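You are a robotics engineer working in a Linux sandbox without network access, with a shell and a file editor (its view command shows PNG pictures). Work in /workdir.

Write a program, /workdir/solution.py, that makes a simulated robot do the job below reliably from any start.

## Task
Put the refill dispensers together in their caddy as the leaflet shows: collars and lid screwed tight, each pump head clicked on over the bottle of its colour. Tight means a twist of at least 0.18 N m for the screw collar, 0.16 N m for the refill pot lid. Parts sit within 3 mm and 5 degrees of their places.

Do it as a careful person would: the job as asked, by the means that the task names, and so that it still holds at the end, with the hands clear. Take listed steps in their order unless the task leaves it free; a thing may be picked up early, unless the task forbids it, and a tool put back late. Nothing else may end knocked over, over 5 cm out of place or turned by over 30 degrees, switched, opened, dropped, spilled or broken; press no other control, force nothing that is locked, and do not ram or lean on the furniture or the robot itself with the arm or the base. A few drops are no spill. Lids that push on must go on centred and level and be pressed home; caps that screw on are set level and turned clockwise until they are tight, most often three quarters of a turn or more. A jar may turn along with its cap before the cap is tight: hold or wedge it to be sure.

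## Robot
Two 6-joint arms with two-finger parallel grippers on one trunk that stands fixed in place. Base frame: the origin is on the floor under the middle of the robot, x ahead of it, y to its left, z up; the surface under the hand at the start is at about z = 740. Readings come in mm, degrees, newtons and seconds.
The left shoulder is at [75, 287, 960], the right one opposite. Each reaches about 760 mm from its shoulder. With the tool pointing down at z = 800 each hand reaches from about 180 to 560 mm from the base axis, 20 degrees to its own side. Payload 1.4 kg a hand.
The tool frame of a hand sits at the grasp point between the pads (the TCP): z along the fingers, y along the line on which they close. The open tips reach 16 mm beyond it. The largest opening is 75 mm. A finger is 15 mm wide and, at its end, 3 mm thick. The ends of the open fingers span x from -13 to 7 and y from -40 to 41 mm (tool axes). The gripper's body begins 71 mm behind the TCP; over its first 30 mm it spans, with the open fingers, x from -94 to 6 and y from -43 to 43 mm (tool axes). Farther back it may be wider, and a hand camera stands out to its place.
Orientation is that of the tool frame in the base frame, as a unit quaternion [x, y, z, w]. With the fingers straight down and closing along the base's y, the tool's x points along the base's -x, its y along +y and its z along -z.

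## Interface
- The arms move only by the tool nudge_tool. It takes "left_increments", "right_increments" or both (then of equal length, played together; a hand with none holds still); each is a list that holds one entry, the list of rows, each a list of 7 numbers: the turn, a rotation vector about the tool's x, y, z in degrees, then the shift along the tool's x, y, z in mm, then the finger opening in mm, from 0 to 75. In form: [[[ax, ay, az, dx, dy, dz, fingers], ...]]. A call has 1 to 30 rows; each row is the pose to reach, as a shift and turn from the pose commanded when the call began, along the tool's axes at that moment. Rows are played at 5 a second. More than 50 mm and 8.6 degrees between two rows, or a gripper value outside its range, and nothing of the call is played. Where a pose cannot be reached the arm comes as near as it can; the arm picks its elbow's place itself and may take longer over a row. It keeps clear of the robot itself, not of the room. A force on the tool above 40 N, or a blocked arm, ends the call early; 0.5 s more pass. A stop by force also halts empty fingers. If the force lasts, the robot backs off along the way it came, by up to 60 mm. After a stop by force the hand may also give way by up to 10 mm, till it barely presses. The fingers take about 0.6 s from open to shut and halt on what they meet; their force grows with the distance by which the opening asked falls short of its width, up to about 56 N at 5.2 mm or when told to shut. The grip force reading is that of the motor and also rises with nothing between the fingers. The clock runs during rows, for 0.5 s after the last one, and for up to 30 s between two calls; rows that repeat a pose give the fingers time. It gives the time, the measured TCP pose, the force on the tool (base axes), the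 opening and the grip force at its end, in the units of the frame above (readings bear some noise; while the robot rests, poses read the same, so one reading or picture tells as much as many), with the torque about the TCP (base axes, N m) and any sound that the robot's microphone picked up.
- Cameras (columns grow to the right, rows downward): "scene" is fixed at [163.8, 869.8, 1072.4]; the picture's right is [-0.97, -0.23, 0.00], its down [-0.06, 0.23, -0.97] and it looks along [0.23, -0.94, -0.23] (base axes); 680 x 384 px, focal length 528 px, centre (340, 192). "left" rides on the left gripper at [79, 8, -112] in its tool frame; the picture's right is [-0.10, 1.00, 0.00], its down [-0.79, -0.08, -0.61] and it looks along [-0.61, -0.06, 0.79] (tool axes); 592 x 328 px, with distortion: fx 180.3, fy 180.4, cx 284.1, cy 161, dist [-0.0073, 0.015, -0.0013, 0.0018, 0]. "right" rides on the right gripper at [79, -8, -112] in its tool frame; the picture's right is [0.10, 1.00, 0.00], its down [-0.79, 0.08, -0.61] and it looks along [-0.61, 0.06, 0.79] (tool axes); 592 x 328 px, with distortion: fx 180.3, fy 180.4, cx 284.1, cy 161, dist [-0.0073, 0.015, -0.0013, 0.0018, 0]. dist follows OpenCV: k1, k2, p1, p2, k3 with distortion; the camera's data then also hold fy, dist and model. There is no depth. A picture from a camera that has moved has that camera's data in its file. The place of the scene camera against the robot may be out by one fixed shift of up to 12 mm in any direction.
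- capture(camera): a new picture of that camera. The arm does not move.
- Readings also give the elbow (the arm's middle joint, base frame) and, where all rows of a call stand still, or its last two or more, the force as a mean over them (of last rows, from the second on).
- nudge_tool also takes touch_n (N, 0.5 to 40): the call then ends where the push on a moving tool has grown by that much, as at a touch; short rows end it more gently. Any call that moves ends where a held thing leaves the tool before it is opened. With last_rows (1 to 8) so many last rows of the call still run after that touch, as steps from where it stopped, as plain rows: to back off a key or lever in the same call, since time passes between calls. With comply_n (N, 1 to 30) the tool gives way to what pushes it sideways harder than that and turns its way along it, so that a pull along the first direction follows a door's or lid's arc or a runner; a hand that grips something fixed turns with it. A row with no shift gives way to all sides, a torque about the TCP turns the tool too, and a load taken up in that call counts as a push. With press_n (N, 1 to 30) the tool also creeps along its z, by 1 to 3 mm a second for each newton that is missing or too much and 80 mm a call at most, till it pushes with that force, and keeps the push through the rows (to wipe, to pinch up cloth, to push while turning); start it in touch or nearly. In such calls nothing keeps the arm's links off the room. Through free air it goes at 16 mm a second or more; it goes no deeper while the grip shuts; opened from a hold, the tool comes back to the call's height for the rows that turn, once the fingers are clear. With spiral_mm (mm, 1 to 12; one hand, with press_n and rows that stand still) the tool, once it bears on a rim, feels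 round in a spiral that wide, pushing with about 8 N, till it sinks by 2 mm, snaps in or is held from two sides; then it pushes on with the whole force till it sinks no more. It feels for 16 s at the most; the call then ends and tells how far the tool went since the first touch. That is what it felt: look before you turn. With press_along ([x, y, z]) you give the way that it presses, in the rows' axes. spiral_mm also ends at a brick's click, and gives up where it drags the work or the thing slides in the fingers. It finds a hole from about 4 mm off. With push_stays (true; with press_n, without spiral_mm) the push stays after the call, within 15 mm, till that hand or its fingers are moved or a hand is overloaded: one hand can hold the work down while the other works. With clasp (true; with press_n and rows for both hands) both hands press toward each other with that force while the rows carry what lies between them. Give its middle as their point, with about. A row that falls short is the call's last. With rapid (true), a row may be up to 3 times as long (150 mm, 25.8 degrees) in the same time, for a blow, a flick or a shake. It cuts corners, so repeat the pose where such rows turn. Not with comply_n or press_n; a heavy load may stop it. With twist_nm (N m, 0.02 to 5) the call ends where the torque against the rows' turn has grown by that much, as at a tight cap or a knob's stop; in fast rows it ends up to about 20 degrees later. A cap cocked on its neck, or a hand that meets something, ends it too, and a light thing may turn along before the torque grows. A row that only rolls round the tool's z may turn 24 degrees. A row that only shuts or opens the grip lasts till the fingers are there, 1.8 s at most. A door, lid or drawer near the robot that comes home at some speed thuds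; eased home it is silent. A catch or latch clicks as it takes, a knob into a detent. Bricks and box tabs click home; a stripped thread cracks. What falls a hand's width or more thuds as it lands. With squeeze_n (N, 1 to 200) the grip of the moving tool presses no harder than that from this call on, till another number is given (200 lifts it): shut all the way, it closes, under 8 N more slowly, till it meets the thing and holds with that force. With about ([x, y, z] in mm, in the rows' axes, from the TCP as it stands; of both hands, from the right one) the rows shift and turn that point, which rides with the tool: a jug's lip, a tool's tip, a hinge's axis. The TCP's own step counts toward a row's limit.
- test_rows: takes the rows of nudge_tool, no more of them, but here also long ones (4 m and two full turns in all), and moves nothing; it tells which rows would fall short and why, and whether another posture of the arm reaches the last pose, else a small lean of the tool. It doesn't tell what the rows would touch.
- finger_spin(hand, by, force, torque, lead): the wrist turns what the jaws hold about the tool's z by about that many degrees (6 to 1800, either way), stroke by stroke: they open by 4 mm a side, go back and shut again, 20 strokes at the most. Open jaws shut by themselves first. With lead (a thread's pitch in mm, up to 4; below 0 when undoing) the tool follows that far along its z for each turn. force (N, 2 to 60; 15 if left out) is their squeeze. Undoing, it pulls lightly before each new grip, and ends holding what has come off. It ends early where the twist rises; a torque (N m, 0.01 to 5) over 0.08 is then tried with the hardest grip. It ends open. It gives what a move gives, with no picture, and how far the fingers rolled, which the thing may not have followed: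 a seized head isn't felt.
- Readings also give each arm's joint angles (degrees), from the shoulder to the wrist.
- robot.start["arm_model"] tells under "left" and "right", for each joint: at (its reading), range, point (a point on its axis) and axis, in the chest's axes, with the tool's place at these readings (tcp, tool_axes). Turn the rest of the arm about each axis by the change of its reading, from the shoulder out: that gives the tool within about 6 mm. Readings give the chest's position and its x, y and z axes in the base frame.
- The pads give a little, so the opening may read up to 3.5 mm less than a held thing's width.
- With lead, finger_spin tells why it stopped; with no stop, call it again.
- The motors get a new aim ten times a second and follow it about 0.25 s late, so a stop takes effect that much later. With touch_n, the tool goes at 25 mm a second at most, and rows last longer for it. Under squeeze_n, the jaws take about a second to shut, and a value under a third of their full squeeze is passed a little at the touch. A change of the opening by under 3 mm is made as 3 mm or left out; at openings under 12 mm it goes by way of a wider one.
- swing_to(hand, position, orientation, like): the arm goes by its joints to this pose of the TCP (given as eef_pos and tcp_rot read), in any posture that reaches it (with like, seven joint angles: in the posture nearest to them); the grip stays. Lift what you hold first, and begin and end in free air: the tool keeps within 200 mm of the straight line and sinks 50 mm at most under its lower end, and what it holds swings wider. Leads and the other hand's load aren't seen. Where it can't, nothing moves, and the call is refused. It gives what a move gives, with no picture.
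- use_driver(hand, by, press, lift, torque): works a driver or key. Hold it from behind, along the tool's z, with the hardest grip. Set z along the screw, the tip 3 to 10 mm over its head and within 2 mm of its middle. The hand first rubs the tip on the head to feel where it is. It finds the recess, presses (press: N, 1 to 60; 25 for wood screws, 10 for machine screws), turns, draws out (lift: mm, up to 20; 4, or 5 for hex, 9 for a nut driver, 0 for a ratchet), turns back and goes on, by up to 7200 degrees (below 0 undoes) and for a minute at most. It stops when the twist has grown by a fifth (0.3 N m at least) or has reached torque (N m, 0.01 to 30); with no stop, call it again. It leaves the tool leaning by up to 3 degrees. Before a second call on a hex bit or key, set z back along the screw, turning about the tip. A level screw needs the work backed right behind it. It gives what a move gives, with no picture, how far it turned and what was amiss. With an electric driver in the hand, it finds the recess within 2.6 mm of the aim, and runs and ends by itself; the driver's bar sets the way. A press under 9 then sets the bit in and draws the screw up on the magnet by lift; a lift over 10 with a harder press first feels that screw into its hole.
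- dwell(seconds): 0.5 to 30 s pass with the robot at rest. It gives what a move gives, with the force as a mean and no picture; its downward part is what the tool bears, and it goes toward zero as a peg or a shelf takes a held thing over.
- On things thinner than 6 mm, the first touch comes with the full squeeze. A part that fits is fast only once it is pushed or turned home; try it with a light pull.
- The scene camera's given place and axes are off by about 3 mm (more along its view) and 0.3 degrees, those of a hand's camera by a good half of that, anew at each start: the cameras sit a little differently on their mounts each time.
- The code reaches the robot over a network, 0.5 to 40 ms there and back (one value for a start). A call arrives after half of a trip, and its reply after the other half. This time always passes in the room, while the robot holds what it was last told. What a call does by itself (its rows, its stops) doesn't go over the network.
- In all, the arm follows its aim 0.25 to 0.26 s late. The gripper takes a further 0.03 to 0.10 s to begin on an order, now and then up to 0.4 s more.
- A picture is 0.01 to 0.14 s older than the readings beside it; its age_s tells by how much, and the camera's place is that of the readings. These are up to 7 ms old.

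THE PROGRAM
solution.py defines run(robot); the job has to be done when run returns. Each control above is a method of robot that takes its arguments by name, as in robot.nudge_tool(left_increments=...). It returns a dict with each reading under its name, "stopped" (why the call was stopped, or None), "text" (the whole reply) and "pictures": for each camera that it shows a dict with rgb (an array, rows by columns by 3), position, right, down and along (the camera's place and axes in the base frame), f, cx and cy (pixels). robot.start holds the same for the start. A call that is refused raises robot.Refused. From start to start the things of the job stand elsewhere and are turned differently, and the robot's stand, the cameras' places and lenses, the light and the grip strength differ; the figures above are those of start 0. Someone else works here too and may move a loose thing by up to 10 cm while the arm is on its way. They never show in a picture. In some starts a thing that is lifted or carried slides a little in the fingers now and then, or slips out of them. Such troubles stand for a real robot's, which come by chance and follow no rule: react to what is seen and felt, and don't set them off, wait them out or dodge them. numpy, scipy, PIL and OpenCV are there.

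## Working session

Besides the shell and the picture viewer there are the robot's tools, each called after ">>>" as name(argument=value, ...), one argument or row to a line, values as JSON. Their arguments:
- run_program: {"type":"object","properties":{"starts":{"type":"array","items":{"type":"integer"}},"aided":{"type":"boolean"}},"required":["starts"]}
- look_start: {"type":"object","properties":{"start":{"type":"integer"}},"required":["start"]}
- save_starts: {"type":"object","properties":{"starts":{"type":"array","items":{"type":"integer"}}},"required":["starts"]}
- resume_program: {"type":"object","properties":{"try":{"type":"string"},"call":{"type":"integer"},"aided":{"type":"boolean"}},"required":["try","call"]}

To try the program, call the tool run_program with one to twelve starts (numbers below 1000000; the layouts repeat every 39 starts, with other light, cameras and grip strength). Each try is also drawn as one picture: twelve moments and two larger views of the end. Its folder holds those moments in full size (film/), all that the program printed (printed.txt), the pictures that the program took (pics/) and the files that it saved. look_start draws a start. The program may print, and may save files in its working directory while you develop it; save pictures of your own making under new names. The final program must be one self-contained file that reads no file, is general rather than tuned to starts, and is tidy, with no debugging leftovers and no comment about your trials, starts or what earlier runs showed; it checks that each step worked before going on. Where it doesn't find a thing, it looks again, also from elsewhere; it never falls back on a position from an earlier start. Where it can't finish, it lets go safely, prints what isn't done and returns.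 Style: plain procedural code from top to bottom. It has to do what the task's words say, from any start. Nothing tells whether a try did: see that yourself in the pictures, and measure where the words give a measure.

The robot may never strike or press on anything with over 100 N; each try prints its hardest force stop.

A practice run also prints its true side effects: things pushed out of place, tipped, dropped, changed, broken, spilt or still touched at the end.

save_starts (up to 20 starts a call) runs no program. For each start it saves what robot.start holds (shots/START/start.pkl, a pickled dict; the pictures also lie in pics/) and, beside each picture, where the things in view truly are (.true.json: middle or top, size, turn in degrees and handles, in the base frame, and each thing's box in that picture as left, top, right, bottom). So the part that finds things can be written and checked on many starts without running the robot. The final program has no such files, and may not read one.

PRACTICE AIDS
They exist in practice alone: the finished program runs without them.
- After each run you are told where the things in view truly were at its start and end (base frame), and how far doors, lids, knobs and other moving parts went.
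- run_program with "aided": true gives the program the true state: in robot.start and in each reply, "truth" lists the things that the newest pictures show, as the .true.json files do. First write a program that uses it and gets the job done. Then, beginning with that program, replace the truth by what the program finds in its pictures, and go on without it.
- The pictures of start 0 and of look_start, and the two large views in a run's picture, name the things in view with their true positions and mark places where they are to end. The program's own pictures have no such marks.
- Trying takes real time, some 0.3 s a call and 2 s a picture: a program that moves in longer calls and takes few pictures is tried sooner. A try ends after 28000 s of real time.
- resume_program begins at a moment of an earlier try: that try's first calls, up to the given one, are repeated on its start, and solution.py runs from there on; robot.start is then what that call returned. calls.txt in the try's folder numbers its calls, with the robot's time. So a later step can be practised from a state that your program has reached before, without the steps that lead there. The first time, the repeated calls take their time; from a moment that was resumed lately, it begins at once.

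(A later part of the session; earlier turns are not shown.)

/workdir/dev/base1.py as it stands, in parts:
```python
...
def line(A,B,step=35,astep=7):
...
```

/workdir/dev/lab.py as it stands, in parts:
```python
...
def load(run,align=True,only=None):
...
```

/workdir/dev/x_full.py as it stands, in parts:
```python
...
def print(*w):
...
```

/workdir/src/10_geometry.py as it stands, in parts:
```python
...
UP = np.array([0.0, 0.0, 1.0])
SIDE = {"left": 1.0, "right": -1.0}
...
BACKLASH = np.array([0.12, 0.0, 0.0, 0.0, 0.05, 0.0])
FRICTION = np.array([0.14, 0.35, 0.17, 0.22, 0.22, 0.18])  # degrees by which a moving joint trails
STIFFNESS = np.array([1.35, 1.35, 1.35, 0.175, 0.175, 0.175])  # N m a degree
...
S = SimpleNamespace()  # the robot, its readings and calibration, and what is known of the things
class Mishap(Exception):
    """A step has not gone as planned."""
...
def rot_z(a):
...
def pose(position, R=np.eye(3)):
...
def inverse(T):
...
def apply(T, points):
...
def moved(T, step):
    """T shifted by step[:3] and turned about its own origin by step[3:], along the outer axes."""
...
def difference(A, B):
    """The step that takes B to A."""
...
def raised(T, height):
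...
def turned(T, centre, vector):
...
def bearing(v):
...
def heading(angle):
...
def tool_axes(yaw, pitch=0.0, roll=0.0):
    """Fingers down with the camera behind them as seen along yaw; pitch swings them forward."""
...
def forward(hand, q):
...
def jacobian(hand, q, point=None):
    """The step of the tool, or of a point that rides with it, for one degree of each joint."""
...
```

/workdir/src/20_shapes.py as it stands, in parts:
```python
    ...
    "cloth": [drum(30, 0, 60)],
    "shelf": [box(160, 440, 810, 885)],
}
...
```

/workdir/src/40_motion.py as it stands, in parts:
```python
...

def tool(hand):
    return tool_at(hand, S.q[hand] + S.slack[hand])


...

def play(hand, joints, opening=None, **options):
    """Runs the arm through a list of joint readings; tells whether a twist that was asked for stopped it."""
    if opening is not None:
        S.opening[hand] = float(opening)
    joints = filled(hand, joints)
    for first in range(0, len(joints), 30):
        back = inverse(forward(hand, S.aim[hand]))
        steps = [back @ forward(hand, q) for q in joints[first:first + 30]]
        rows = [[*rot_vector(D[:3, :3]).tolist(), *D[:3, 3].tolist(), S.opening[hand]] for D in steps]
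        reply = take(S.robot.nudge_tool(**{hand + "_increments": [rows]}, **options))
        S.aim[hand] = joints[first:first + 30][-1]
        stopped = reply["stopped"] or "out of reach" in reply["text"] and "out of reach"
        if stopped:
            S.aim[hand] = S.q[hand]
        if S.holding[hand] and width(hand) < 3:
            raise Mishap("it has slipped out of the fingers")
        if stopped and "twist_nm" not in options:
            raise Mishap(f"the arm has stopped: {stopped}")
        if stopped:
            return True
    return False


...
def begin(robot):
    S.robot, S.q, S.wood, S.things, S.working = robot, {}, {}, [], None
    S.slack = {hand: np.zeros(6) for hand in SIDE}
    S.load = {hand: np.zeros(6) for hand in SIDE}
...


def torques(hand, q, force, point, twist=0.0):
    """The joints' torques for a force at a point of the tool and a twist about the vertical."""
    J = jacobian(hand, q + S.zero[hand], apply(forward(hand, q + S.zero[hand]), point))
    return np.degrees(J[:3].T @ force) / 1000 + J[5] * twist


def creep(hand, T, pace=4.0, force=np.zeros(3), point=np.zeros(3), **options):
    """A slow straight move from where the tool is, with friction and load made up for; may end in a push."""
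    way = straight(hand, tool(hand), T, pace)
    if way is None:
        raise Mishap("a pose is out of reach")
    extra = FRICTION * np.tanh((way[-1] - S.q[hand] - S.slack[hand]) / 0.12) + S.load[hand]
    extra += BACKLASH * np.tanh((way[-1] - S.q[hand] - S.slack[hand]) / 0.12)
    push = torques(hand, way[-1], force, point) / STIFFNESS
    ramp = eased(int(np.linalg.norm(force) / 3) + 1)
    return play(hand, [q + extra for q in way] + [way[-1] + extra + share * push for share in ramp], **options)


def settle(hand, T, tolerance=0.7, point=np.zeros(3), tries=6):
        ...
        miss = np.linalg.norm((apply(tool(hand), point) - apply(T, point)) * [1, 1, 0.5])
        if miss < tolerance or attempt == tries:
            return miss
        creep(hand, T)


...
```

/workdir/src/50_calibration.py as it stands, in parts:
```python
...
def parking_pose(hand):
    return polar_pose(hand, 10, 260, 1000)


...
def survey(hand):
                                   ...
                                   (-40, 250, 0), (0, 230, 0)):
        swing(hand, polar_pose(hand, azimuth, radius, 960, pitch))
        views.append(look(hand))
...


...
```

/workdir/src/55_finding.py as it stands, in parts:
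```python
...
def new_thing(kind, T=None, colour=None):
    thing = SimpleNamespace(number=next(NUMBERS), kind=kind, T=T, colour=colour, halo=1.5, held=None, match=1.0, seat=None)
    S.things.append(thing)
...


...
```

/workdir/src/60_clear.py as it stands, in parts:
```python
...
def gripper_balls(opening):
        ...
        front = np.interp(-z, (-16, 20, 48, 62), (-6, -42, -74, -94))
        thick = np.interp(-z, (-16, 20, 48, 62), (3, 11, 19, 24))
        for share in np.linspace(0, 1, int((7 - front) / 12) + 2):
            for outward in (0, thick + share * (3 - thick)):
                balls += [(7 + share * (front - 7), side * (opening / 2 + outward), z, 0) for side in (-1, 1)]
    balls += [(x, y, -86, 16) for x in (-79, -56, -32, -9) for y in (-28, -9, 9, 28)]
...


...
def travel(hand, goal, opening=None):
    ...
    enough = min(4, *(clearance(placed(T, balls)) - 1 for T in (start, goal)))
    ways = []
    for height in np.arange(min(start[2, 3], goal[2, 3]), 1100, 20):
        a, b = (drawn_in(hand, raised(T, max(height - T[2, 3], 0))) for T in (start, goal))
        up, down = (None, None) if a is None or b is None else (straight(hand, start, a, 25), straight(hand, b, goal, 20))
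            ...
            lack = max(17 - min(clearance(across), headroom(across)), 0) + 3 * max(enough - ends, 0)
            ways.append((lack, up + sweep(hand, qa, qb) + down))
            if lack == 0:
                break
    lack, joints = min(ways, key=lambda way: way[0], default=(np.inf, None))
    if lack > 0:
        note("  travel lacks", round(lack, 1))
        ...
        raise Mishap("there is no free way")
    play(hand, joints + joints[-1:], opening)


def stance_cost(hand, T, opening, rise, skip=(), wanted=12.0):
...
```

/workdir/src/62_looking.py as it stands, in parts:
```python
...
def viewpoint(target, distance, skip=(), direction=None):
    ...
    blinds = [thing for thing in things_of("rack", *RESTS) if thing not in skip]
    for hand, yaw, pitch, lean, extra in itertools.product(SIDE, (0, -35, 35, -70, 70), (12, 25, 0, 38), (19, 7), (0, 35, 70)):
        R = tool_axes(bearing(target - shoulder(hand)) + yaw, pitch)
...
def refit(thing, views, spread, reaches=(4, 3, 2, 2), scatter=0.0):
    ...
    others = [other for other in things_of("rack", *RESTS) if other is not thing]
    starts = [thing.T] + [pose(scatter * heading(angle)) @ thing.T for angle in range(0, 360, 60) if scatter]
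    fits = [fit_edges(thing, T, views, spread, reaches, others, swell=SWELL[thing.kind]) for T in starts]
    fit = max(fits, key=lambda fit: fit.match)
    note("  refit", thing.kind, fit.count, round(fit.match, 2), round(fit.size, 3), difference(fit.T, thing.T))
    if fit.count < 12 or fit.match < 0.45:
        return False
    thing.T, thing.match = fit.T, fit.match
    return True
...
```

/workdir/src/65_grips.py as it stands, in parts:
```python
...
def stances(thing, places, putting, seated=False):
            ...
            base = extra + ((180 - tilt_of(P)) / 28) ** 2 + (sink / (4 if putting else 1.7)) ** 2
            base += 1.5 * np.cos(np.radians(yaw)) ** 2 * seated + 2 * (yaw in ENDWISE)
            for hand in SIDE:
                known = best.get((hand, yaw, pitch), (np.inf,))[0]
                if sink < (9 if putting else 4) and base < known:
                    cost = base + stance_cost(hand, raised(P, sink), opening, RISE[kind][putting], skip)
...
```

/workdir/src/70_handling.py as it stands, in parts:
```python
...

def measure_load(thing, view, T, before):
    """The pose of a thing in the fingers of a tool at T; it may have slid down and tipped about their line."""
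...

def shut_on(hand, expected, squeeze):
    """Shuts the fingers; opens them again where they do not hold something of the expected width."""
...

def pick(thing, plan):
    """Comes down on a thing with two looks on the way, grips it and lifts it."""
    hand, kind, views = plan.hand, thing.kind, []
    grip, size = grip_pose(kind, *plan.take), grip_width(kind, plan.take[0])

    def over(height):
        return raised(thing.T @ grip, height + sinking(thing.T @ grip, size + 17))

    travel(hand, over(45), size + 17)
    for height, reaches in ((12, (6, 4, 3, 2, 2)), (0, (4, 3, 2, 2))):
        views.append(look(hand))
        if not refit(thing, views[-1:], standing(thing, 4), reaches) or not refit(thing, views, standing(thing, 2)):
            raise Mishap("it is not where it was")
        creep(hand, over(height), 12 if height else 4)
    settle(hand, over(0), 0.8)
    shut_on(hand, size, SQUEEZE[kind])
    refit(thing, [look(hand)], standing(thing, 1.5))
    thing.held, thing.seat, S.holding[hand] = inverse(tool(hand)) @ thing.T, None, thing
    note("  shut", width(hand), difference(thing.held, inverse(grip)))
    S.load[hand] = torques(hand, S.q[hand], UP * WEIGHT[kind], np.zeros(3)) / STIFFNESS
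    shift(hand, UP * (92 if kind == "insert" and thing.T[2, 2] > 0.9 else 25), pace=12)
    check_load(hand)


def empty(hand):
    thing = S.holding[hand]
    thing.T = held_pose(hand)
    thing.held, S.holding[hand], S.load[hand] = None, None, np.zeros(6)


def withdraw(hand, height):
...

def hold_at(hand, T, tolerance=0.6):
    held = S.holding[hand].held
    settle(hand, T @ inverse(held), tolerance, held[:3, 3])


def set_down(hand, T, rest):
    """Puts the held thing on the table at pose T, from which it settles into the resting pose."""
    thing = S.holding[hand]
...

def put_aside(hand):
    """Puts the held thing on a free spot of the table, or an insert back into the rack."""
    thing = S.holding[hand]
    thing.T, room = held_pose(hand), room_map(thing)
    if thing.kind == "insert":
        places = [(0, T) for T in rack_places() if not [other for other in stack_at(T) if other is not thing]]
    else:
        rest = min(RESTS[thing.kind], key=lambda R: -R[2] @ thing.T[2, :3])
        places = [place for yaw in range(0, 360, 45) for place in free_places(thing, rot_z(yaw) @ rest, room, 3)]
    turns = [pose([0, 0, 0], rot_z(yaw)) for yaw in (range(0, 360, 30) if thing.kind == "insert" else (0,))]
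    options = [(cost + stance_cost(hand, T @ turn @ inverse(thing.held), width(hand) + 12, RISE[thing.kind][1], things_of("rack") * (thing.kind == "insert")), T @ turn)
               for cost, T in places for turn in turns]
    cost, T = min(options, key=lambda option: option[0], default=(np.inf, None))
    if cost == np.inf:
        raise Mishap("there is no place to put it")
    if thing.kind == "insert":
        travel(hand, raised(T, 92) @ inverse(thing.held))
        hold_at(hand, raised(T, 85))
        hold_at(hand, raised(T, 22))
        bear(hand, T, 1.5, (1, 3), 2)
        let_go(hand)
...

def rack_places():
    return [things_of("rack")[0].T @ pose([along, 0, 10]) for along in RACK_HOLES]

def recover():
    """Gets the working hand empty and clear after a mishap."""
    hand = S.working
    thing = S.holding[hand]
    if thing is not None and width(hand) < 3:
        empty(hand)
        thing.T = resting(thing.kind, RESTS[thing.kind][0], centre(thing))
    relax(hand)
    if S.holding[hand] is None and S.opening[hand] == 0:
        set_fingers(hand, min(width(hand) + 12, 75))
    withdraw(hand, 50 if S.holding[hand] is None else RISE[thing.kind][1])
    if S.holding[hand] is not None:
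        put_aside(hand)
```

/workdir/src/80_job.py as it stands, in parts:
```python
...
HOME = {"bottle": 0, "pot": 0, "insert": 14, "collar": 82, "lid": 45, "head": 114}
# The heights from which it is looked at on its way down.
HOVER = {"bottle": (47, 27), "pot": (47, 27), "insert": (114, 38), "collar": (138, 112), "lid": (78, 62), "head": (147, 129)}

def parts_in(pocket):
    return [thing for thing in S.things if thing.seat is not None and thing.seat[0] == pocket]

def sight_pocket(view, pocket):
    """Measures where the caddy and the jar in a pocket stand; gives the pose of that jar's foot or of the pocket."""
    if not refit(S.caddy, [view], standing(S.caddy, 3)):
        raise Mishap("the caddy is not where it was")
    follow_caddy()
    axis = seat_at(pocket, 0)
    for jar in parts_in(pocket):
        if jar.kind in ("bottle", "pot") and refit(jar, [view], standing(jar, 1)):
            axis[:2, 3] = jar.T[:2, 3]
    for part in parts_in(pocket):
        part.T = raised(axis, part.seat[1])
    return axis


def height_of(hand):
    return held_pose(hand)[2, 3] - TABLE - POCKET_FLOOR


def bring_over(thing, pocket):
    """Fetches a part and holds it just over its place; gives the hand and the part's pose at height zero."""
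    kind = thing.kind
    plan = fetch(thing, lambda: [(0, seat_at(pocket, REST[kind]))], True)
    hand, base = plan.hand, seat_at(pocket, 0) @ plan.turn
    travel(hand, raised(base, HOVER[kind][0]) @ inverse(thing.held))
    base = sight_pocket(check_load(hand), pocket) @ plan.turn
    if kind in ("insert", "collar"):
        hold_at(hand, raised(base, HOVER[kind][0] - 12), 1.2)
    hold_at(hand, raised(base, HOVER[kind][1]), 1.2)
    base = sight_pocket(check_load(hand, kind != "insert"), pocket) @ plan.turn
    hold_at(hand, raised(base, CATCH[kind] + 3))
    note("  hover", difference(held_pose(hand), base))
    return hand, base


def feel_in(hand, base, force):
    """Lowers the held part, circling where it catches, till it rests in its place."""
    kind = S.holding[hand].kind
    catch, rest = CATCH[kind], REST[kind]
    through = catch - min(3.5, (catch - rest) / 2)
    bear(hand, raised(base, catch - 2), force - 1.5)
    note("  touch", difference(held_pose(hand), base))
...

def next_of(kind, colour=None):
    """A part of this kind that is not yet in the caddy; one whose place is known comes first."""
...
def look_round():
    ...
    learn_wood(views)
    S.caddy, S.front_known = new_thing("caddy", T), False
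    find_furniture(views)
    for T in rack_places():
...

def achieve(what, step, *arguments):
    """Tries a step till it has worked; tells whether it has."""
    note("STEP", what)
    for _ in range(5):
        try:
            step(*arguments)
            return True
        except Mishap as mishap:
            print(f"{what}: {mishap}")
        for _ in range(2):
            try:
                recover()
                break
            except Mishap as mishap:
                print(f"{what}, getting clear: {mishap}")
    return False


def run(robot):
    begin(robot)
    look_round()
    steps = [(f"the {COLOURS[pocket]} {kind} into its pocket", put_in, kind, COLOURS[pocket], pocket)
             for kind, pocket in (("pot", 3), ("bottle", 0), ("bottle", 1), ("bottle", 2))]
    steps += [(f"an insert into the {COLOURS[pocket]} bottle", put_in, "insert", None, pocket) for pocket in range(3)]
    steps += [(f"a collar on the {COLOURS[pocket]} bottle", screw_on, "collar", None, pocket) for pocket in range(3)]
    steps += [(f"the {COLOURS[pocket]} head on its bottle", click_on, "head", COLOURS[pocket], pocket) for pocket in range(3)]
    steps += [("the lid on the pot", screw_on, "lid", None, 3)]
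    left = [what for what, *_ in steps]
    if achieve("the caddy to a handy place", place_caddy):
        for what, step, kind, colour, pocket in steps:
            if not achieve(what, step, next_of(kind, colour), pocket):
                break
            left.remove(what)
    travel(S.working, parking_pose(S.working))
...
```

```bash
cd /workdir && rm -rf src_old3 && cp -r src src_old3 && python3 - <<'E'
import re
def sub(path, old, new):
    s=open(path).read(); assert s.count(old)==1,(path,old[:50],s.count(old)); open(path,'w').write(s.replace(old,new))

# hand model
sub('src/60_clear.py','''        thick = np.interp(-z, (-16, 20, 48, 62), (3, 11, 19, 24))
        for share in np.linspace(0, 1, int((7 - front) / 12) + 2):
            for outward in (0, thick + share * (3 - thick)):
''','''        thick = np.interp(-z, (-16, 20, 48, 62), (3, 11, 22, 26))
        thin = np.interp(-z, (20, 48), (3, thick))
        for share in np.linspace(0, 1, int((7 - front) / 12) + 2):
            for outward in (0, thick + share * (thin - thick)):
''')
sub('src/20_shapes.py','"shelf": [box(160, 440, 810, 885)]','"shelf": [box(172, 440, 810, 897)]')
sub('src/60_clear.py','''    play(hand, joints + joints[-1:], opening)
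''','''    play(hand, joints + joints[-1:], opening)
    check_way(hand)
''')

# motion
sub('src/40_motion.py','''        reply = take(S.robot.nudge_tool(**{hand + "_increments": [rows]}, **options))
        S.aim[hand] = joints[first:first + 30][-1]
        stopped = reply["stopped"] or "out of reach" in reply["text"] and "out of reach"
        if stopped:
            S.aim[hand] = S.q[hand]
        if S.holding[hand] and width(hand) < 3:
            raise Mishap("it has slipped out of the fingers")
        if stopped and "twist_nm" not in options:
            raise Mishap(f"the arm has stopped: {stopped}")
        if stopped:
            return True
    return False
''','''        reply = call("nudge_tool", **{hand + "_increments": [rows]}, **options)
        S.aim[hand] = S.q[hand] if reply["stopped"] else joints[first:first + 30][-1]
        if "out of reach" in reply["text"] and not reply["stopped"]:
            S.aim[hand] = S.q[hand]
            call("swing_to", hand=hand, position=reply[hand + "_eef_pos"], orientation=reply[hand + "_tcp_rot"],
                 like=reply[hand + "_joint angles"])
            raise Mishap("the arm has fallen short")
        if S.holding[hand] and width(hand) < 3:
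            raise Mishap("it has slipped out of the fingers")
        if reply["stopped"] and "twist_nm" not in options:
            raise Mishap("the arm has been stopped")
        if reply["stopped"]:
            return True
    return False


def check_way(hand):
    """Makes sure that the hand, which should have moved through free air, is not held up."""
    lag = difference(forward(hand, S.q[hand]), forward(hand, S.aim[hand] - S.load[hand]))[:3]
    if np.linalg.norm(lag) > 10 and np.linalg.norm(S.reading[hand + "_wrist_force"]) > 7.5:
        raise Mishap("something is in the way")
''')
sub('src/40_motion.py','''def tool(hand):''','''def call(control, **arguments):
    try:
        return take(getattr(S.robot, control)(**arguments))
    except S.robot.Refused as refusal:
        raise Mishap(f"the robot has refused: {refusal}") from None


def tool(hand):''')
sub('src/40_motion.py','''def creep(hand, T, pace=4.0, force=np.zeros(3), point=np.zeros(3), **options):
    """A slow straight move from where the tool is, with friction and load made up for; may end in a push."""
    way = straight(hand, tool(hand), T, pace)
    if way is None:
        raise Mishap("a pose is out of reach")
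    extra = FRICTION * np.tanh((way[-1] - S.q[hand] - S.slack[hand]) / 0.12) + S.load[hand]
    extra += BACKLASH * np.tanh((way[-1] - S.q[hand] - S.slack[hand]) / 0.12)
    push = torques(hand, way[-1], force, point) / STIFFNESS
    ramp = eased(int(np.linalg.norm(force) / 3) + 1)
    return play(hand, [q + extra for q in way] + [way[-1] + extra + share * push for share in ramp], **options)
''','''def creep(hand, T, pace=4.0):
    """A slow straight move from where the tool is, with friction and load made up for."""
    way = straight(hand, tool(hand), T, pace)
    if way is None:
        raise Mishap("a pose is out of reach")
    extra = (FRICTION + BACKLASH) * np.tanh((way[-1] - S.q[hand] - S.slack[hand]) / 0.12) + S.load[hand]
    play(hand, [q + extra for q in way + way[-1:]])
    check_way(hand)
''')
sub('src/40_motion.py','''def torques(hand, q, force, point, twist=0.0):
    """The joints' torques for a force at a point of the tool and a twist about the vertical."""
    J = jacobian(hand, q + S.zero[hand], apply(forward(hand, q + S.zero[hand]), point))
    return np.degrees(J[:3].T @ force) / 1000 + J[5] * twist
''','''def lead_for(hand, q, force, point):
    """By how many degrees the aim has to lead the soft joints for a force at a point of the tool."""
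    J = jacobian(hand, q + S.zero[hand], apply(forward(hand, q + S.zero[hand]), point))
    return np.degrees(J[:3].T @ force) / 1000 / STIFFNESS
''')
sub('src/40_motion.py','''        if miss < tolerance or attempt == tries:
            return miss
''','''        if miss < tolerance or attempt == tries or attempt > 1 and miss > 3:
            return miss
''')
for f in ('src/70_handling.py','src/75_screwing.py'):
    s=open(f).read(); s=re.sub(r'torques\((.*)\) / STIFFNESS',r'lead_for(\1)',s); open(f,'w').write(s)

# looking
sub('src/62_looking.py','''    for hand, yaw, pitch, lean, extra in itertools.product(SIDE, (0,''','''    hands = [hand for hand in SIDE if S.holding[hand] is None]
    for hand, yaw, pitch, lean, extra in itertools.product(hands, (0,''')
sub('src/62_looking.py','''    starts = [thing.T] + [pose(scatter * heading(angle)) @ thing.T for angle in range(0, 360, 60) if scatter]
    fits = [fit_edges(thing, T, views, spread, reaches, others, swell=SWELL[thing.kind]) for T in starts]
    fit = max(fits, key=lambda fit: fit.match)
    note("  refit", thing.kind, fit.count, round(fit.match, 2), round(fit.size, 3), difference(fit.T, thing.T))
    if fit.count < 12 or fit.match < 0.45:
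        return False
''','''    shifts = [np.zeros(3)] + [scatter * heading(angle) for angle in range(0, 360, 60) if scatter]
    starts = [moved(thing.T, np.r_[shift, 0, 0, yaw]) for shift in shifts for yaw in ((0, -8, 8) if thing.kind == "head" else (0,))]
    fits = [fit_edges(thing, T, views, spread, reaches, others, swell=SWELL[thing.kind]) for T in starts]
    fit = max(fits, key=lambda fit: fit.match)
    note("  refit", thing.kind, fit.count, round(fit.match, 2), round(fit.size, 3), difference(fit.T, thing.T))
    if fit.count < 12 or fit.match < (0.55 if thing.kind == "caddy" else 0.45):
        return False
''')
E
grep -n "creep(\|torques\|lead_for" src/*.py | grep -v "^src/40"; cat runs/023_start{1,9,20,10,3}/full.txt | grep -B2 -A3 'refit caddy \([0-9]\|1[0-9]\) ' | cut -c1-150 | head -60
```

```text
src/70_handling.py:57:        creep(hand, over(height), 12 if height else 4)
src/70_handling.py:63:    S.load[hand] = lead_for(hand, S.q[hand], UP * WEIGHT[kind], np.zeros(3))
src/70_handling.py:98:        rows.append(q + S.load[hand] + lead_for(hand, q, -UP * force, held[:3, 3]))
src/70_handling.py:119:    creep(hand, raised(T, 1) @ inverse(thing.held))
src/75_screwing.py:35:        rows.append(q + lead_for(hand, q, -UP * force, inverse(grip)[:3, 3]))
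[776]    tighten 22.8 0.3 [0.03, -0.04, 0.34]
[777]    tighten 21.8 0.37 [0.1, -0.04, 0.41]
[781]   refit caddy 19 0.88 0.001 [-1.12  1.02  0.09  0.01  0.01 -0.29]
[781]   refit pot 13 0.66 0.0 [-0.48 -0.39 -0.01  0.   -0.   -0.4 ]
[782]   refit lid 38 0.85 0.005 [ 0.18  0.07  0.59  0.06 -0.62  0.  ]
[782]   seat True [-0.32 -0.24  0.59  0.06 -0.62  0.  ]
--
[776]    tighten 25.2 0.31 [-0.19, 0.17, 0.35]
[777]    tighten 24.8 0.62 [-0.17, 0.22, 0.66]
[781]   refit caddy 19 0.81 0.0 [ 0.83 -0.15  0.04  0.01  0.    0.33]
[781]   refit pot 33 0.67 0.001 [-0.22 -0.11  0.   -0.   -0.   -1.15]
[782]   refit lid 52 0.84 -0.014 [ 0.26  0.32  1.47  0.3   0.46 -0.  ]
[782]   seat True [-0.04  0.21  1.47  0.3   0.46 -0.  ]
--
[471]   load collar 51 0.91 0.013 [ 0.02  0.01  0.02  0.06  0.   -0.  ] 30.0
[474]   load collar 51 0.9 0.018 [-0.05  0.04 -0.02 -0.04  0.03 -0.  ] 30.0
[474]   refit caddy 16 0.92 0.0 [ 1.16  0.43  0.04  0.   -0.01  0.13]
[474]   refit bottle 55 0.93 0.017 [-0.19  0.18  0.04 -0.01 -0.01 -0.39]
[477]   load collar 51 0.98 0.018 [ 0.   -0.03  0.01 -0.01  0.07  0.  ] 30.0
[477]   refit caddy 28 0.88 0.001 [-0.34 -1.22  0.07  0.01  0.   -0.17]
--
[274]   load insert 64 0.71 -0.003 [-12.09  -2.58  -2.01  -2.07  10.34  -0.11] 10.8
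[276]   load insert 62 0.87 -0.01 [ 0.17 -0.62 -0.02 -0.37 -0.17  0.  ] 10.8
[276]   refit caddy 7 0.87 -0.0 [-0.17 -0.15 -0.   -0.   -0.    0.18]
[276] an insert into the pink bottle: the caddy is not where it was
[291]   refit insert 91 0.32 -0.004 [-4.7   2.29  0.03 -0.01  0.01 -0.  ]
[291]   find insert white []
```

```bash
cd /workdir && python3 - <<'E'
def sub(path, old, new):
    s=open(path).read(); assert s.count(old)==1,(path,old[:50],s.count(old)); open(path,'w').write(s.replace(old,new))
def between(path, a, b, new):
    s=open(path).read(); i=s.index(a); j=s.index(b,i) if b else len(s); open(path,'w').write(s[:i]+new+s[j:])
H='src/70_handling.py'
between(H,'def measure_load','def shut_on','''def measure_load(thing, views, T, before):
    """The pose of a thing in the fingers of a tool at T; it may have slid down and tipped about their line."""
    others, swell = [other for other in things_of("rack", *RESTS) if other is not thing], SWELL[thing.kind]
    pads = pose(apply(T, [0, 0, GRIP[thing.kind][2]]), rot_z(bearing(T[:, 1]) - 90))
    tips = thing.kind in ("bottle", "pot", "insert")
    firm = fit_edges(thing, before, views, [0.15, 0.4, 0.15, 0.2, 0.2, 0.3], (2, 2), others, swell, pads)
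    slid = max((fit_edges(thing, turned(raised(before, -slide), pads[:3, 3], tilt * pads[:3, 1]), views,
                          [0.15, 0.4, 2, 0.2, 2 if tips else 0.5, 0.3], (3, 2, 2), others, swell, pads)
                for slide in (0, 3, 6, 9, 12) for tilt in ((0, -4, 4) if tips else (0,))),
               key=lambda fit: fit.match - 0.006 * np.abs(difference(fit.T, before)[2:]).sum())
    drift = np.abs(difference(firm.T, before)[:3]).max()
    return slid if slid.match > max(firm.match + 0.1 - 0.15 * (drift > 1), 0.6) and slid.T[2, 3] < before[2, 3] + 1 else firm


def check_load(hand):
    """Measures anew how the held thing lies in the fingers; a thin insert is seen against three backgrounds."""
    thing, start, views = S.holding[hand], aim(hand), []
    for aside in (-9, 9, 0) if thing.kind == "insert" else (0,):
        if views or aside:
            go(hand, start @ pose([0, aside, 0]))
        views.append(look(hand))
    for view in views:
        view.camera = views[-1].camera
    fit = measure_load(thing, views, tool(hand), held_pose(hand))
    note("  load", thing.kind, fit.count, round(fit.match, 2), round(fit.size, 3), difference(fit.T, held_pose(hand)), width(hand))
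    thing.T, thing.held = fit.T, inverse(tool(hand)) @ fit.T
    return views[-1]


''')
between(H,'def pick','def empty','''def pick(thing, plan):
    """Comes down on a thing with two looks on the way, grips it and lifts it."""
    hand, kind, views = plan.hand, thing.kind, []
    grip, size = grip_pose(kind, *plan.take), grip_width(kind, plan.take[0])

    def over(height):
        return raised(thing.T @ grip, height + sinking(thing.T @ grip, size + 17))

    thing.failed.append(over(0))
    travel(hand, over(45), size + 17)
    for height, reaches in ((12, (6, 4, 3, 2, 2)), (0, (4, 3, 2, 2))):
        views.append(look(hand))
        if not refit(thing, views[-1:], standing(thing, 4), reaches) or not refit(thing, views, standing(thing, 2)):
            raise Mishap("it is not where it was")
        creep(hand, over(height), 12 if height else 4)
    if settle(hand, over(0), 0.8) > 3:
        raise Mishap("the hand does not get down to it")
    shut_on(hand, size, SQUEEZE[kind])
    T = tool(hand)
    thing.T = pose(-T[:3, 1] * (inverse(T) @ thing.T @ grip)[1, 3]) @ thing.T
    refit(thing, [look(hand)], standing(thing, 1.5), scatter=1.5)
    thing.home, thing.held, thing.seat, thing.failed, S.holding[hand] = thing.T, inverse(T) @ thing.T, None, [], thing
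    note("  shut", width(hand), difference(thing.held, inverse(grip)))
    S.load[hand] = lead_for(hand, S.q[hand], UP * WEIGHT[kind], np.zeros(3))
    shift(hand, UP * (92 if kind == "insert" and thing.T[2, 2] > 0.9 else 25), pace=12)
    if kind != "insert":
        check_load(hand)


''')
between(H,'def hold_at','def set_down','''def hold_at(hand, T, tolerance=0.6):
    """Brings the held thing to pose T; tells whether it has got there."""
    held = S.holding[hand].held
    return settle(hand, T @ inverse(held), tolerance, held[:3, 3]) < 3


''')
between(H,'def put_aside','def rack_places','''def put_aside(hand):
    """Puts the held thing on a free spot of the table, or an insert back into the rack."""
    thing = S.holding[hand]
    if thing.kind == "insert" and thing.home[2, 2] > 0.9:
        base = raised(thing.home, -REST["insert"])
        travel(hand, raised(base, HOVER["insert"][0]) @ inverse(thing.held))
        if not (descend(hand, base) and hold_at(hand, raised(base, CATCH["insert"] + 3)) and feel_in(hand, base)):
            raise Mishap("it does not go back into the rack")
        let_go(hand)
        return
    thing.T, room = held_pose(hand), room_map(thing)
    places = [(cost + stance_cost(hand, T @ inverse(thing.held), width(hand) + 12, RISE[thing.kind][1]), T)
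              for yaw in range(0, 360, 45) for cost, T in free_places(thing, rot_z(yaw) @ thing.home[:3, :3], room, 3)]
    cost, T = min(places, key=lambda place: place[0], default=(np.inf, None))
    if cost == np.inf:
        raise Mishap("there is no place to put it")
    set_down(hand, T, T)


''')
sub('src/55_finding.py','halo=1.5, held=None, match=1.0, seat=None)','halo=1.5, held=None, match=1.0, seat=None, failed=[])')
sub('src/65_grips.py','''            base += 1.5 * np.cos(np.radians(yaw)) ** 2 * seated + 2 * (yaw in ENDWISE)
''','''            base += 1.5 * np.cos(np.radians(yaw)) ** 2 * seated + 2 * (yaw in ENDWISE)
            base += (kind == "head") * seated * (max(abs(pitch) - 15, 0) / 5) ** 2
            base += sum(5 * (np.abs(difference(P, failed)) < 15).all() for failed in thing.failed)
''')

J='src/80_job.py'
between(J,'# The heights from which','def parts_in','''# The heights at which it halts on its way down, and the force with which it is felt in.
HOVER = {"bottle": (47, 27), "pot": (47, 27), "insert": (114, 102, 83, 38), "collar": (138, 126, 112),
         "lid": (78, 62), "head": (147, 129)}
FEEL = {"bottle": 4.5, "pot": 4.5, "insert": 2.5, "collar": 3.5, "lid": 3.5, "head": 2.5}
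# Where it is tried in turn, along the camera's view and across it.
TRIALS = ((0, 0), (2.5, 0), (-2.5, 0), (0, 2.2), (0, -2.2), (4.5, 0), (-4.5, 0))


''')
between(J,'def sight_pocket','def next_of','''def sight_pocket(view, pocket):
    """Measures where the caddy and the jar in a pocket stand; gives the pose of that jar's foot or of the pocket."""
    seen = refit(S.caddy, [view], standing(S.caddy, 3))
    follow_caddy()
    axis = seat_at(pocket, 0)
    for jar in parts_in(pocket):
        if jar.kind in ("bottle", "pot") and refit(jar, [view], standing(jar, 1)):
            axis[:2, 3], seen = jar.T[:2, 3], seen or jar.match > 0.6
    if not seen:
        raise Mishap("the caddy is not where it was")
    for part in parts_in(pocket):
        part.T = raised(axis, part.seat[1])
    return axis


def height_over(hand, base):
    return held_pose(hand)[2, 3] - base[2, 3]


def bring_over(hand, pocket, turn):
    """Holds a part high over its pocket, and has the caddy looked for where it is not below."""
    thing = S.holding[hand]
    tops = [part.seat[1] + 2 * middle_of(part.kind)[2] for part in S.things if part.seat is not None]
    for _ in range(3):
        high = drawn_in(hand, seat_at(pocket, max(HOVER[thing.kind][0], max(tops, default=0) + 10)) @ turn @ inverse(thing.held))
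        if high is None:
            raise Mishap("the caddy is out of reach")
        travel(hand, high)
        if refit(S.caddy, [look(hand)], standing(S.caddy, 4), (6, 4, 3, 2, 2)):
            break
        locate_caddy()
    follow_caddy()


def descend(hand, base):
    """Lowers the held part to just over where it may catch; tells whether nothing has held it up."""
    return all(hold_at(hand, raised(base, height), 1.2) for height in HOVER[S.holding[hand].kind][1:])


def feel_in(hand, base):
    """Lowers the held part, circling where it catches; tells whether it has come to rest in its place."""
    kind = S.holding[hand].kind
    catch, rest, force = CATCH[kind], REST[kind], FEEL[kind]
    through = catch - min(3.5, (catch - rest) / 2)
    bear(hand, raised(base, catch - 2), force - 1.5)
    note("  touch", difference(held_pose(hand), base))
    for radii in ((0.5, 2.5), (2.5, 4.5)):
        if height_over(hand, base) > through:
            bear(hand, raised(base, catch), force, radii, 3)
            note("  wiggle", difference(held_pose(hand), base))
    height = through + 1
    while rest + 1 < height_over(hand, base) < height - 1:
        height = height_over(hand, base)
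        bear(hand, pose([*held_pose(hand)[:2, 3], base[2, 3] + max(height - 6, rest)], base[:3, :3]), force - 0.5, (1, 1), 1)
        note("  down", difference(held_pose(hand), base))
    return height_over(hand, base) < min(rest + 6, through)


def press_on(hand, base):
    """Sets the held head on its stem and presses where it sinks; tells whether it has snapped on."""
    touch = raised(base, CATCH["head"] - 2)
    bear(hand, touch, 1.5)
    note("  touch", difference(held_pose(hand), base))
    top = height_over(hand, base)
    bear(hand, touch, FEEL["head"], (0.5, 2.5), 3)
    note("  wiggle", difference(held_pose(hand), base))
    for force in (8, 13, 17, 21):
        bear(hand, pose([*held_pose(hand)[:2, 3], base[2, 3] + REST["head"]], base[:3, :3]), force)
        note("  press", force, difference(held_pose(hand), base), "snap" in S.reading["text"])
        if "snap" in S.reading["text"]:
            return True
        if height_over(hand, base) > top - 0.2 * force:
            break
    return False


def check_seat(thing, pocket, height):
    """Looks, if need be also from elsewhere, whether a part sits at this height in its pocket; gives its turn there."""
    thing.seat = pocket, height
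    follow_caddy()
    for angle in (None, 0, 50):
        view = look(S.working) if angle is None else look_at(centre(thing), 170, parts_in(pocket), slant(angle))
        sight_pocket(view, pocket)
        seat = thing.T
        seen = refit(thing, [view], [0.5, 0.5, 3, 1, 1, standing(thing, 2)[5]]) and thing.match > 0.55
        miss, thing.T = difference(thing.T, seat), seat
        note("  seat", seen, miss)
        if seen and abs(miss[2]) < 5:
            return miss[5]
    thing.seat = None
    raise Mishap("it does not sit in its place")


def place_caddy():
    """Stands the caddy where both hands can work on it."""
    if not S.front_known:
        locate_caddy()
        find_front()
        S.front_known = True
    plan = fetch(S.caddy, caddy_places, False)
    set_down(plan.hand, plan.goal, plan.goal)
    locate_caddy()


def put_in(thing, pocket):
    """Puts a jar into its pocket, an insert into its bottle, a cap on its neck or a head on its stem."""
    kind = thing.kind
    plan = fetch(thing, lambda: [(0, seat_at(pocket, REST[kind]))], True)
    hand = plan.hand
    bring_over(hand, pocket, plan.turn)
    for ahead, aside in TRIALS:
        travel(hand, seat_at(pocket, HOVER[kind][0]) @ plan.turn @ inverse(thing.held))
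        base = sight_pocket(check_load(hand), pocket) @ plan.turn
        if descend(hand, base):
            base = sight_pocket(look(hand) if kind == "insert" else check_load(hand), pocket) @ plan.turn
            base = pose(rot_z(bearing(tool(hand)[:, 1]) - 90) @ [ahead, aside, 0]) @ base
            hold_at(hand, raised(base, CATCH[kind] + 3))
            note("  hover", difference(held_pose(hand), base))
            if press_on(hand, base) if kind == "head" else feel_in(hand, base):
                break
        relax(hand)
        withdraw(hand, HOVER[kind][0] - height_over(hand, base))
    else:
        raise Mishap("it does not go in")
    relax(hand)
    thing.seat = pocket, (HOME if kind == "head" else REST)[kind]
    let_go(hand, 55 if kind == "bottle" else 40)


def set_in(thing, pocket):
    """Puts a part in its place unless it is there already, and checks it; gives its turn against that place."""
    if thing.seat is None:
        put_in(thing, pocket)
    return check_seat(thing, *thing.seat)


def screw_on(cap, pocket):
    set_in(cap, pocket)
    screw(cap)
    check_seat(cap, pocket, HOME[cap.kind])


def click_on(head, pocket):
    """Clicks a head on and turns it till its nozzle points to the caddy's front."""
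    for _ in range(4):
        askew = set_in(head, pocket)
        if abs(askew) < 2.5:
            return
        options = stances(head, [(0, head.T)], True, True)
        if not options:
            break
        hand, *grip = min(options, key=lambda option: options[option][0] + 2 * (option[0] != S.working))
        straight_on = raised(head.T @ grip_pose("head", *grip), 1)
        as_it_is = turned(straight_on, head.T[:3, 3], askew * UP)
        travel(hand, raised(as_it_is, 25), 30)
        settle(hand, as_it_is, 0.8)
        shut_on(hand, GRIP["head"][0], 15)
        creep(hand, turned(tool(hand), head.T[:3, 3], -askew * UP))
        relax(hand)
        set_fingers(hand, 30)
        withdraw(hand, 40)
    raise Mishap("its nozzle does not point to the front")


''')
between(J,'def achieve','',"""def achieve(what, step, *arguments):
    \"\"\"Tries a step till it has worked, getting clear after each mishap; tells whether it has.\"\"\"
    note("STEP", what)
    for attempt in range(6):
        try:
            if attempt and S.front_known:
                locate_caddy()
            step(*arguments)
            return True
        except Mishap as mishap:
            print(f"{what}: {mishap}")
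        if not any(recover() for _ in range(3)):
            break
    return False


def run(robot):
    begin(robot)
    jars = (("pot", 3), ("bottle", 0), ("bottle", 1), ("bottle", 2))
    steps = [(f"the {COLOURS[pocket]} {kind} into its pocket", set_in, kind, COLOURS[pocket], pocket) for kind, pocket in jars]
    steps += [(f"an insert into the {COLOURS[pocket]} bottle", set_in, "insert", None, pocket) for pocket in range(3)]
    steps += [(f"a collar on the {COLOURS[pocket]} bottle", screw_on, "collar", None, pocket) for pocket in range(3)]
    steps += [(f"the {COLOURS[pocket]} head on its bottle", click_on, "head", COLOURS[pocket], pocket) for pocket in range(3)]
    steps += [("the lid on the pot", screw_on, "lid", None, 3)]
    left = [what for what, *_ in steps]
    if achieve("looking round", look_round) and achieve("the caddy to a handy place", place_caddy):
        for what, step, kind, colour, pocket in steps:
            if not achieve(what, step, next_of(kind, colour), pocket):
                break
            left.remove(what)
    achieve("the hands clear", stand_back)
    print("Not done: " + "; ".join(left) if left else "All done.")
""")
sub(J,'''    S.caddy, S.front_known = new_thing("caddy", T), False
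''','''    S.caddy = new_thing("caddy", T)
''')
sub(J,'''def achieve(''','''def stand_back():
    """Lets go of what a hand still holds, as low over the table as it can, and parks the hands."""
    for hand in SIDE:
        thing = S.holding[hand]
        if thing is not None:
            thing.T = held_pose(hand)
            for _, T in free_places(thing, thing.T[:3, :3], room_map(thing), 1):
                set_down(hand, T, T)
    if S.working is not None:
        travel(S.working, parking_pose(S.working))


def achieve(''')
sub('src/40_motion.py','''    S.robot, S.q, S.wood, S.things, S.working = robot, {}, {}, [], None
''','''    S.robot, S.q, S.wood, S.things, S.working, S.front_known = robot, {}, {}, [], None, False
''')
between(H,'def recover','','''def recover():
    """Gets the hands empty and clear after a mishap; tells whether they are."""
    try:
        for hand in sorted(SIDE, key=lambda hand: hand != S.working):
            thing = S.holding[hand]
            if thing is not None and width(hand) < 3:
                empty(hand)
                thing.T = resting(thing.kind, RESTS[thing.kind][0], centre(thing))
            if hand == S.working:
                relax(hand)
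                if S.holding[hand] is None and S.opening[hand] == 0:
                    set_fingers(hand, min(width(hand) + 12, 75))
                withdraw(hand, 50 if S.holding[hand] is None else RISE[thing.kind][1])
            if S.holding[hand] is not None:
                put_aside(hand)
    except Mishap as mishap:
        print(f"getting clear: {mishap}")
        return False
    return True
''')
E
sed -n '/^def learn_the_arms/,$p' src/50_calibration.py | head -30; python3 dev/build.py dev/dbg.py dev/x_full.py
```

```text
def learn_the_arms():
    """Looks over the table and calibrates both arms on the caddy; gives the views and the caddy's pose."""
    views = []
    for hand in SIDE:
        park(hand)
    for hand in SIDE:
        views += survey(hand)
        park(hand)
    sightings = [sight_caddy(view, [guess for _, guess in caddy_guesses(view)[:3]]) for view in views]
    sightings = sorted(filter(None, sightings), key=lambda s: -s.match * min(s.count, 150))
    for hand in SIDE:
        T, _ = calibrate(sightings)
        more_views, more_sightings = study_caddy(hand, T)
        views, sightings = views + more_views, sightings + more_sightings
        park(hand)
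    T, misses = calibrate(sightings)
    note("calibration", [s.view.hand[0] for s in sightings], misses)
    for view in views:
        view.camera = camera_pose(view)
    return views, T
2055 lines
```

```bash
cd /workdir && python3 - <<'E'
def sub(path, old, new):
    s=open(path).read(); assert s.count(old)==1,(path,old[:50],s.count(old)); open(path,'w').write(s.replace(old,new))
C='src/50_calibration.py'
sub(C,'''    return polar_pose(hand, 10, 260, 1000)
''','''    """Up and aside; what the hand holds stays level."""
    pitch = 0 if S.holding[hand] is None else np.degrees(np.arcsin(aim(hand)[2, 0]))
    return polar_pose(hand, 10, 260 - 3 * pitch, 1000, -pitch)
''')
sub(C,'polar_pose(hand, azimuth, radius, 960, pitch))','polar_pose(hand, azimuth + (0, -8, 8)[S.attempt % 3], radius, 960, pitch))')
sub(C,'''    for hand in SIDE:
        T, _ = calibrate(sightings)
''','''    if not sightings:
        raise Mishap("the caddy is not to be seen")
    for hand in SIDE:
        T, _ = calibrate(sightings)
''')
sub(C,'''    for view in views:
        view.camera = camera_pose(view)
    return views, T''','''    agreeing = [sighting.view.hand for sighting, miss in zip(sightings, misses) if miss < 3]
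    if min(map(agreeing.count, SIDE)) < 4 or len(agreeing) < 0.75 * len(sightings):
        raise Mishap("the pictures of the caddy do not agree")
    for view in views:
        view.camera = camera_pose(view)
    return views, T''')
sub(C,'''    views = []
    for hand in SIDE:
        park(hand)
    for hand in SIDE:''','''    views = []
    set_errors(np.zeros(42))
    for hand in SIDE:
        park(hand)
    for hand in SIDE:''')
J='src/80_job.py'
sub(J,'''    for attempt in range(6):
        try:
            if attempt and S.front_known:''','''    for S.attempt in range(6):
        try:
            if S.attempt and S.front_known:''')
sub(J,'''        if "snap" in S.reading["text"]:
            return True
        if height_over(hand, base) > top - 0.2 * force:''','''        sunk = top - height_over(hand, base)
        if "snap" in S.reading["text"] or force < 20 and sunk > 8.5:
            return True
        if sunk < 0.17 * force:''')
sub(J,'''        if height_over(hand, base) > through:
            bear(hand, raised(base, catch), force, radii, 3)
            note("  wiggle", difference(held_pose(hand), base))
''','''        bear(hand, raised(base, catch), force, radii, 3)
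        note("  wiggle", difference(held_pose(hand), base))
        if height_over(hand, base) < through:
            break
''')
M='src/40_motion.py'
sub(M,'''def play(hand, joints, opening=None, **options):
    """Runs the arm through a list of joint readings; tells whether a twist that was asked for stopped it."""
    if opening is not None:
        S.opening[hand] = float(opening)
    joints = filled(hand, joints)
''','''def play(hand, joints, opening=None, wait=0, **options):
    """Runs the arm through a list of joint readings; tells whether a twist that was asked for stopped it.

    The fingers go to their opening after so many rows as wait says.
    """
    joints, before = filled(hand, joints), S.opening[hand]
    S.opening[hand] = before if opening is None else float(opening)
    openings = [before] * wait + [S.opening[hand]] * len(joints)
''')
sub(M,'''*D[:3, 3].tolist(), S.opening[hand]] for D in steps]''','''*D[:3, 3].tolist(), fingers] for D, fingers in zip(steps, openings[first:])]''')
L='src/60_clear.py'
sub(L,'''            ways.append((lack, up + sweep(hand, qa, qb) + down))
            if lack == 0:
                break
    lack, joints = min(ways, key=lambda way: way[0], default=(np.inf, None))
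''','''            ways.append((lack, up, sweep(hand, qa, qb) + down))
            if lack == 0:
                break
    lack, up, onward = min(ways, key=lambda way: way[0], default=(np.inf, None, None))
''')
sub(L,'''    play(hand, joints + joints[-1:], opening)
''','''    play(hand, up + onward + onward[-1:], opening, len(up) - 1)
''')
sub(L,'''    ways = []
''','''    is_plumb = np.abs(difference(goal, start)[[0, 1, 3, 4, 5]]).max() < 8
    ways = [(0, [S.aim[hand]], way) for way in [straight(hand, start, goal, 20)] if way and is_plumb]
''')
sub(L,'''    for height in np.arange(min(start[2, 3], goal[2, 3]), 1100, 20):
''','''    for height in () if ways else np.arange(min(start[2, 3], goal[2, 3]), 1100, 20):
''')
E
python3 dev/build.py dev/dbg.py dev/x_full.py && cat > tmp/q.py <<'E'
exec(open('/workdir/dev/lab.py').read())
for p in (0,15,30,-15): 
    T=pose([0,0,0],tool_axes(20,p)); pitch=np.degrees(np.arcsin(T[2,0])); 
    S.zero={};S.stand={};S.flange={}; set_errors(np.zeros(42))
    P=polar_pose('left',10,260-3*pitch,1000,-pitch); print(p,pitch,P[:3,3],joints_at('left',P),joint_room(joints_at('left',P)))
E
python3 tmp/q.py; export OMP_NUM_THREADS=1; python3 tmp/p.py 6 30 15 2>&1 | cut -c1-170 | grep -v '^\['
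```

```text
2069 lines
0 0.0 [ 316.05  345.15 1000.  ] [-10.     7.05  92.55  80.4   90.     0.  ] 7.600602197283436
15 -14.999999999999998 [ 360.37  352.96 1000.  ] [-10.     3.01  96.24  65.5   90.     0.  ] 22.502962018970223
30 -29.999999999999996 [ 404.68  360.78 1000.  ] [-10.    -0.91 103.28  47.13  90.     0.  ] 40.866078056704076
-15 14.999999999999998 [ 271.73  337.33 1000.  ] [-10.    10.36  93.17  91.73  90.    -0.  ] -3.7307351157130597
6 front [0.  0.  0.  0.1 0.  0.  0.  0.  0.  0.  0.  0.  0.  0.  0.1 0.  0.1 0.5 1.  1.  1.  1.  1. ]
Traceback (most recent call last):
  File "/workdir/tmp/p.py", line 13, in <module>
    G=caddy_places(); show(S.caddy,G,False); S.caddy.T=G[0][1]; print(G[0][0],G[0][1][:2,3],bearing(G[0][1][:,0]))
                      ~~~~^^^^^^^^^^^^^^^^^
  File "/workdir/tmp/p.py", line 11, in show
    v=viewpoint(centre(th),190+np.linalg.norm(extent(th.kind)[1]),[th])
  File "/workdir/src/62_looking.py", line 8, in viewpoint
    hands = [hand for hand in SIDE if S.holding[hand] is None]
                                      ^^^^^^^^^
AttributeError: 'types.SimpleNamespace' object has no attribute 'holding'
```

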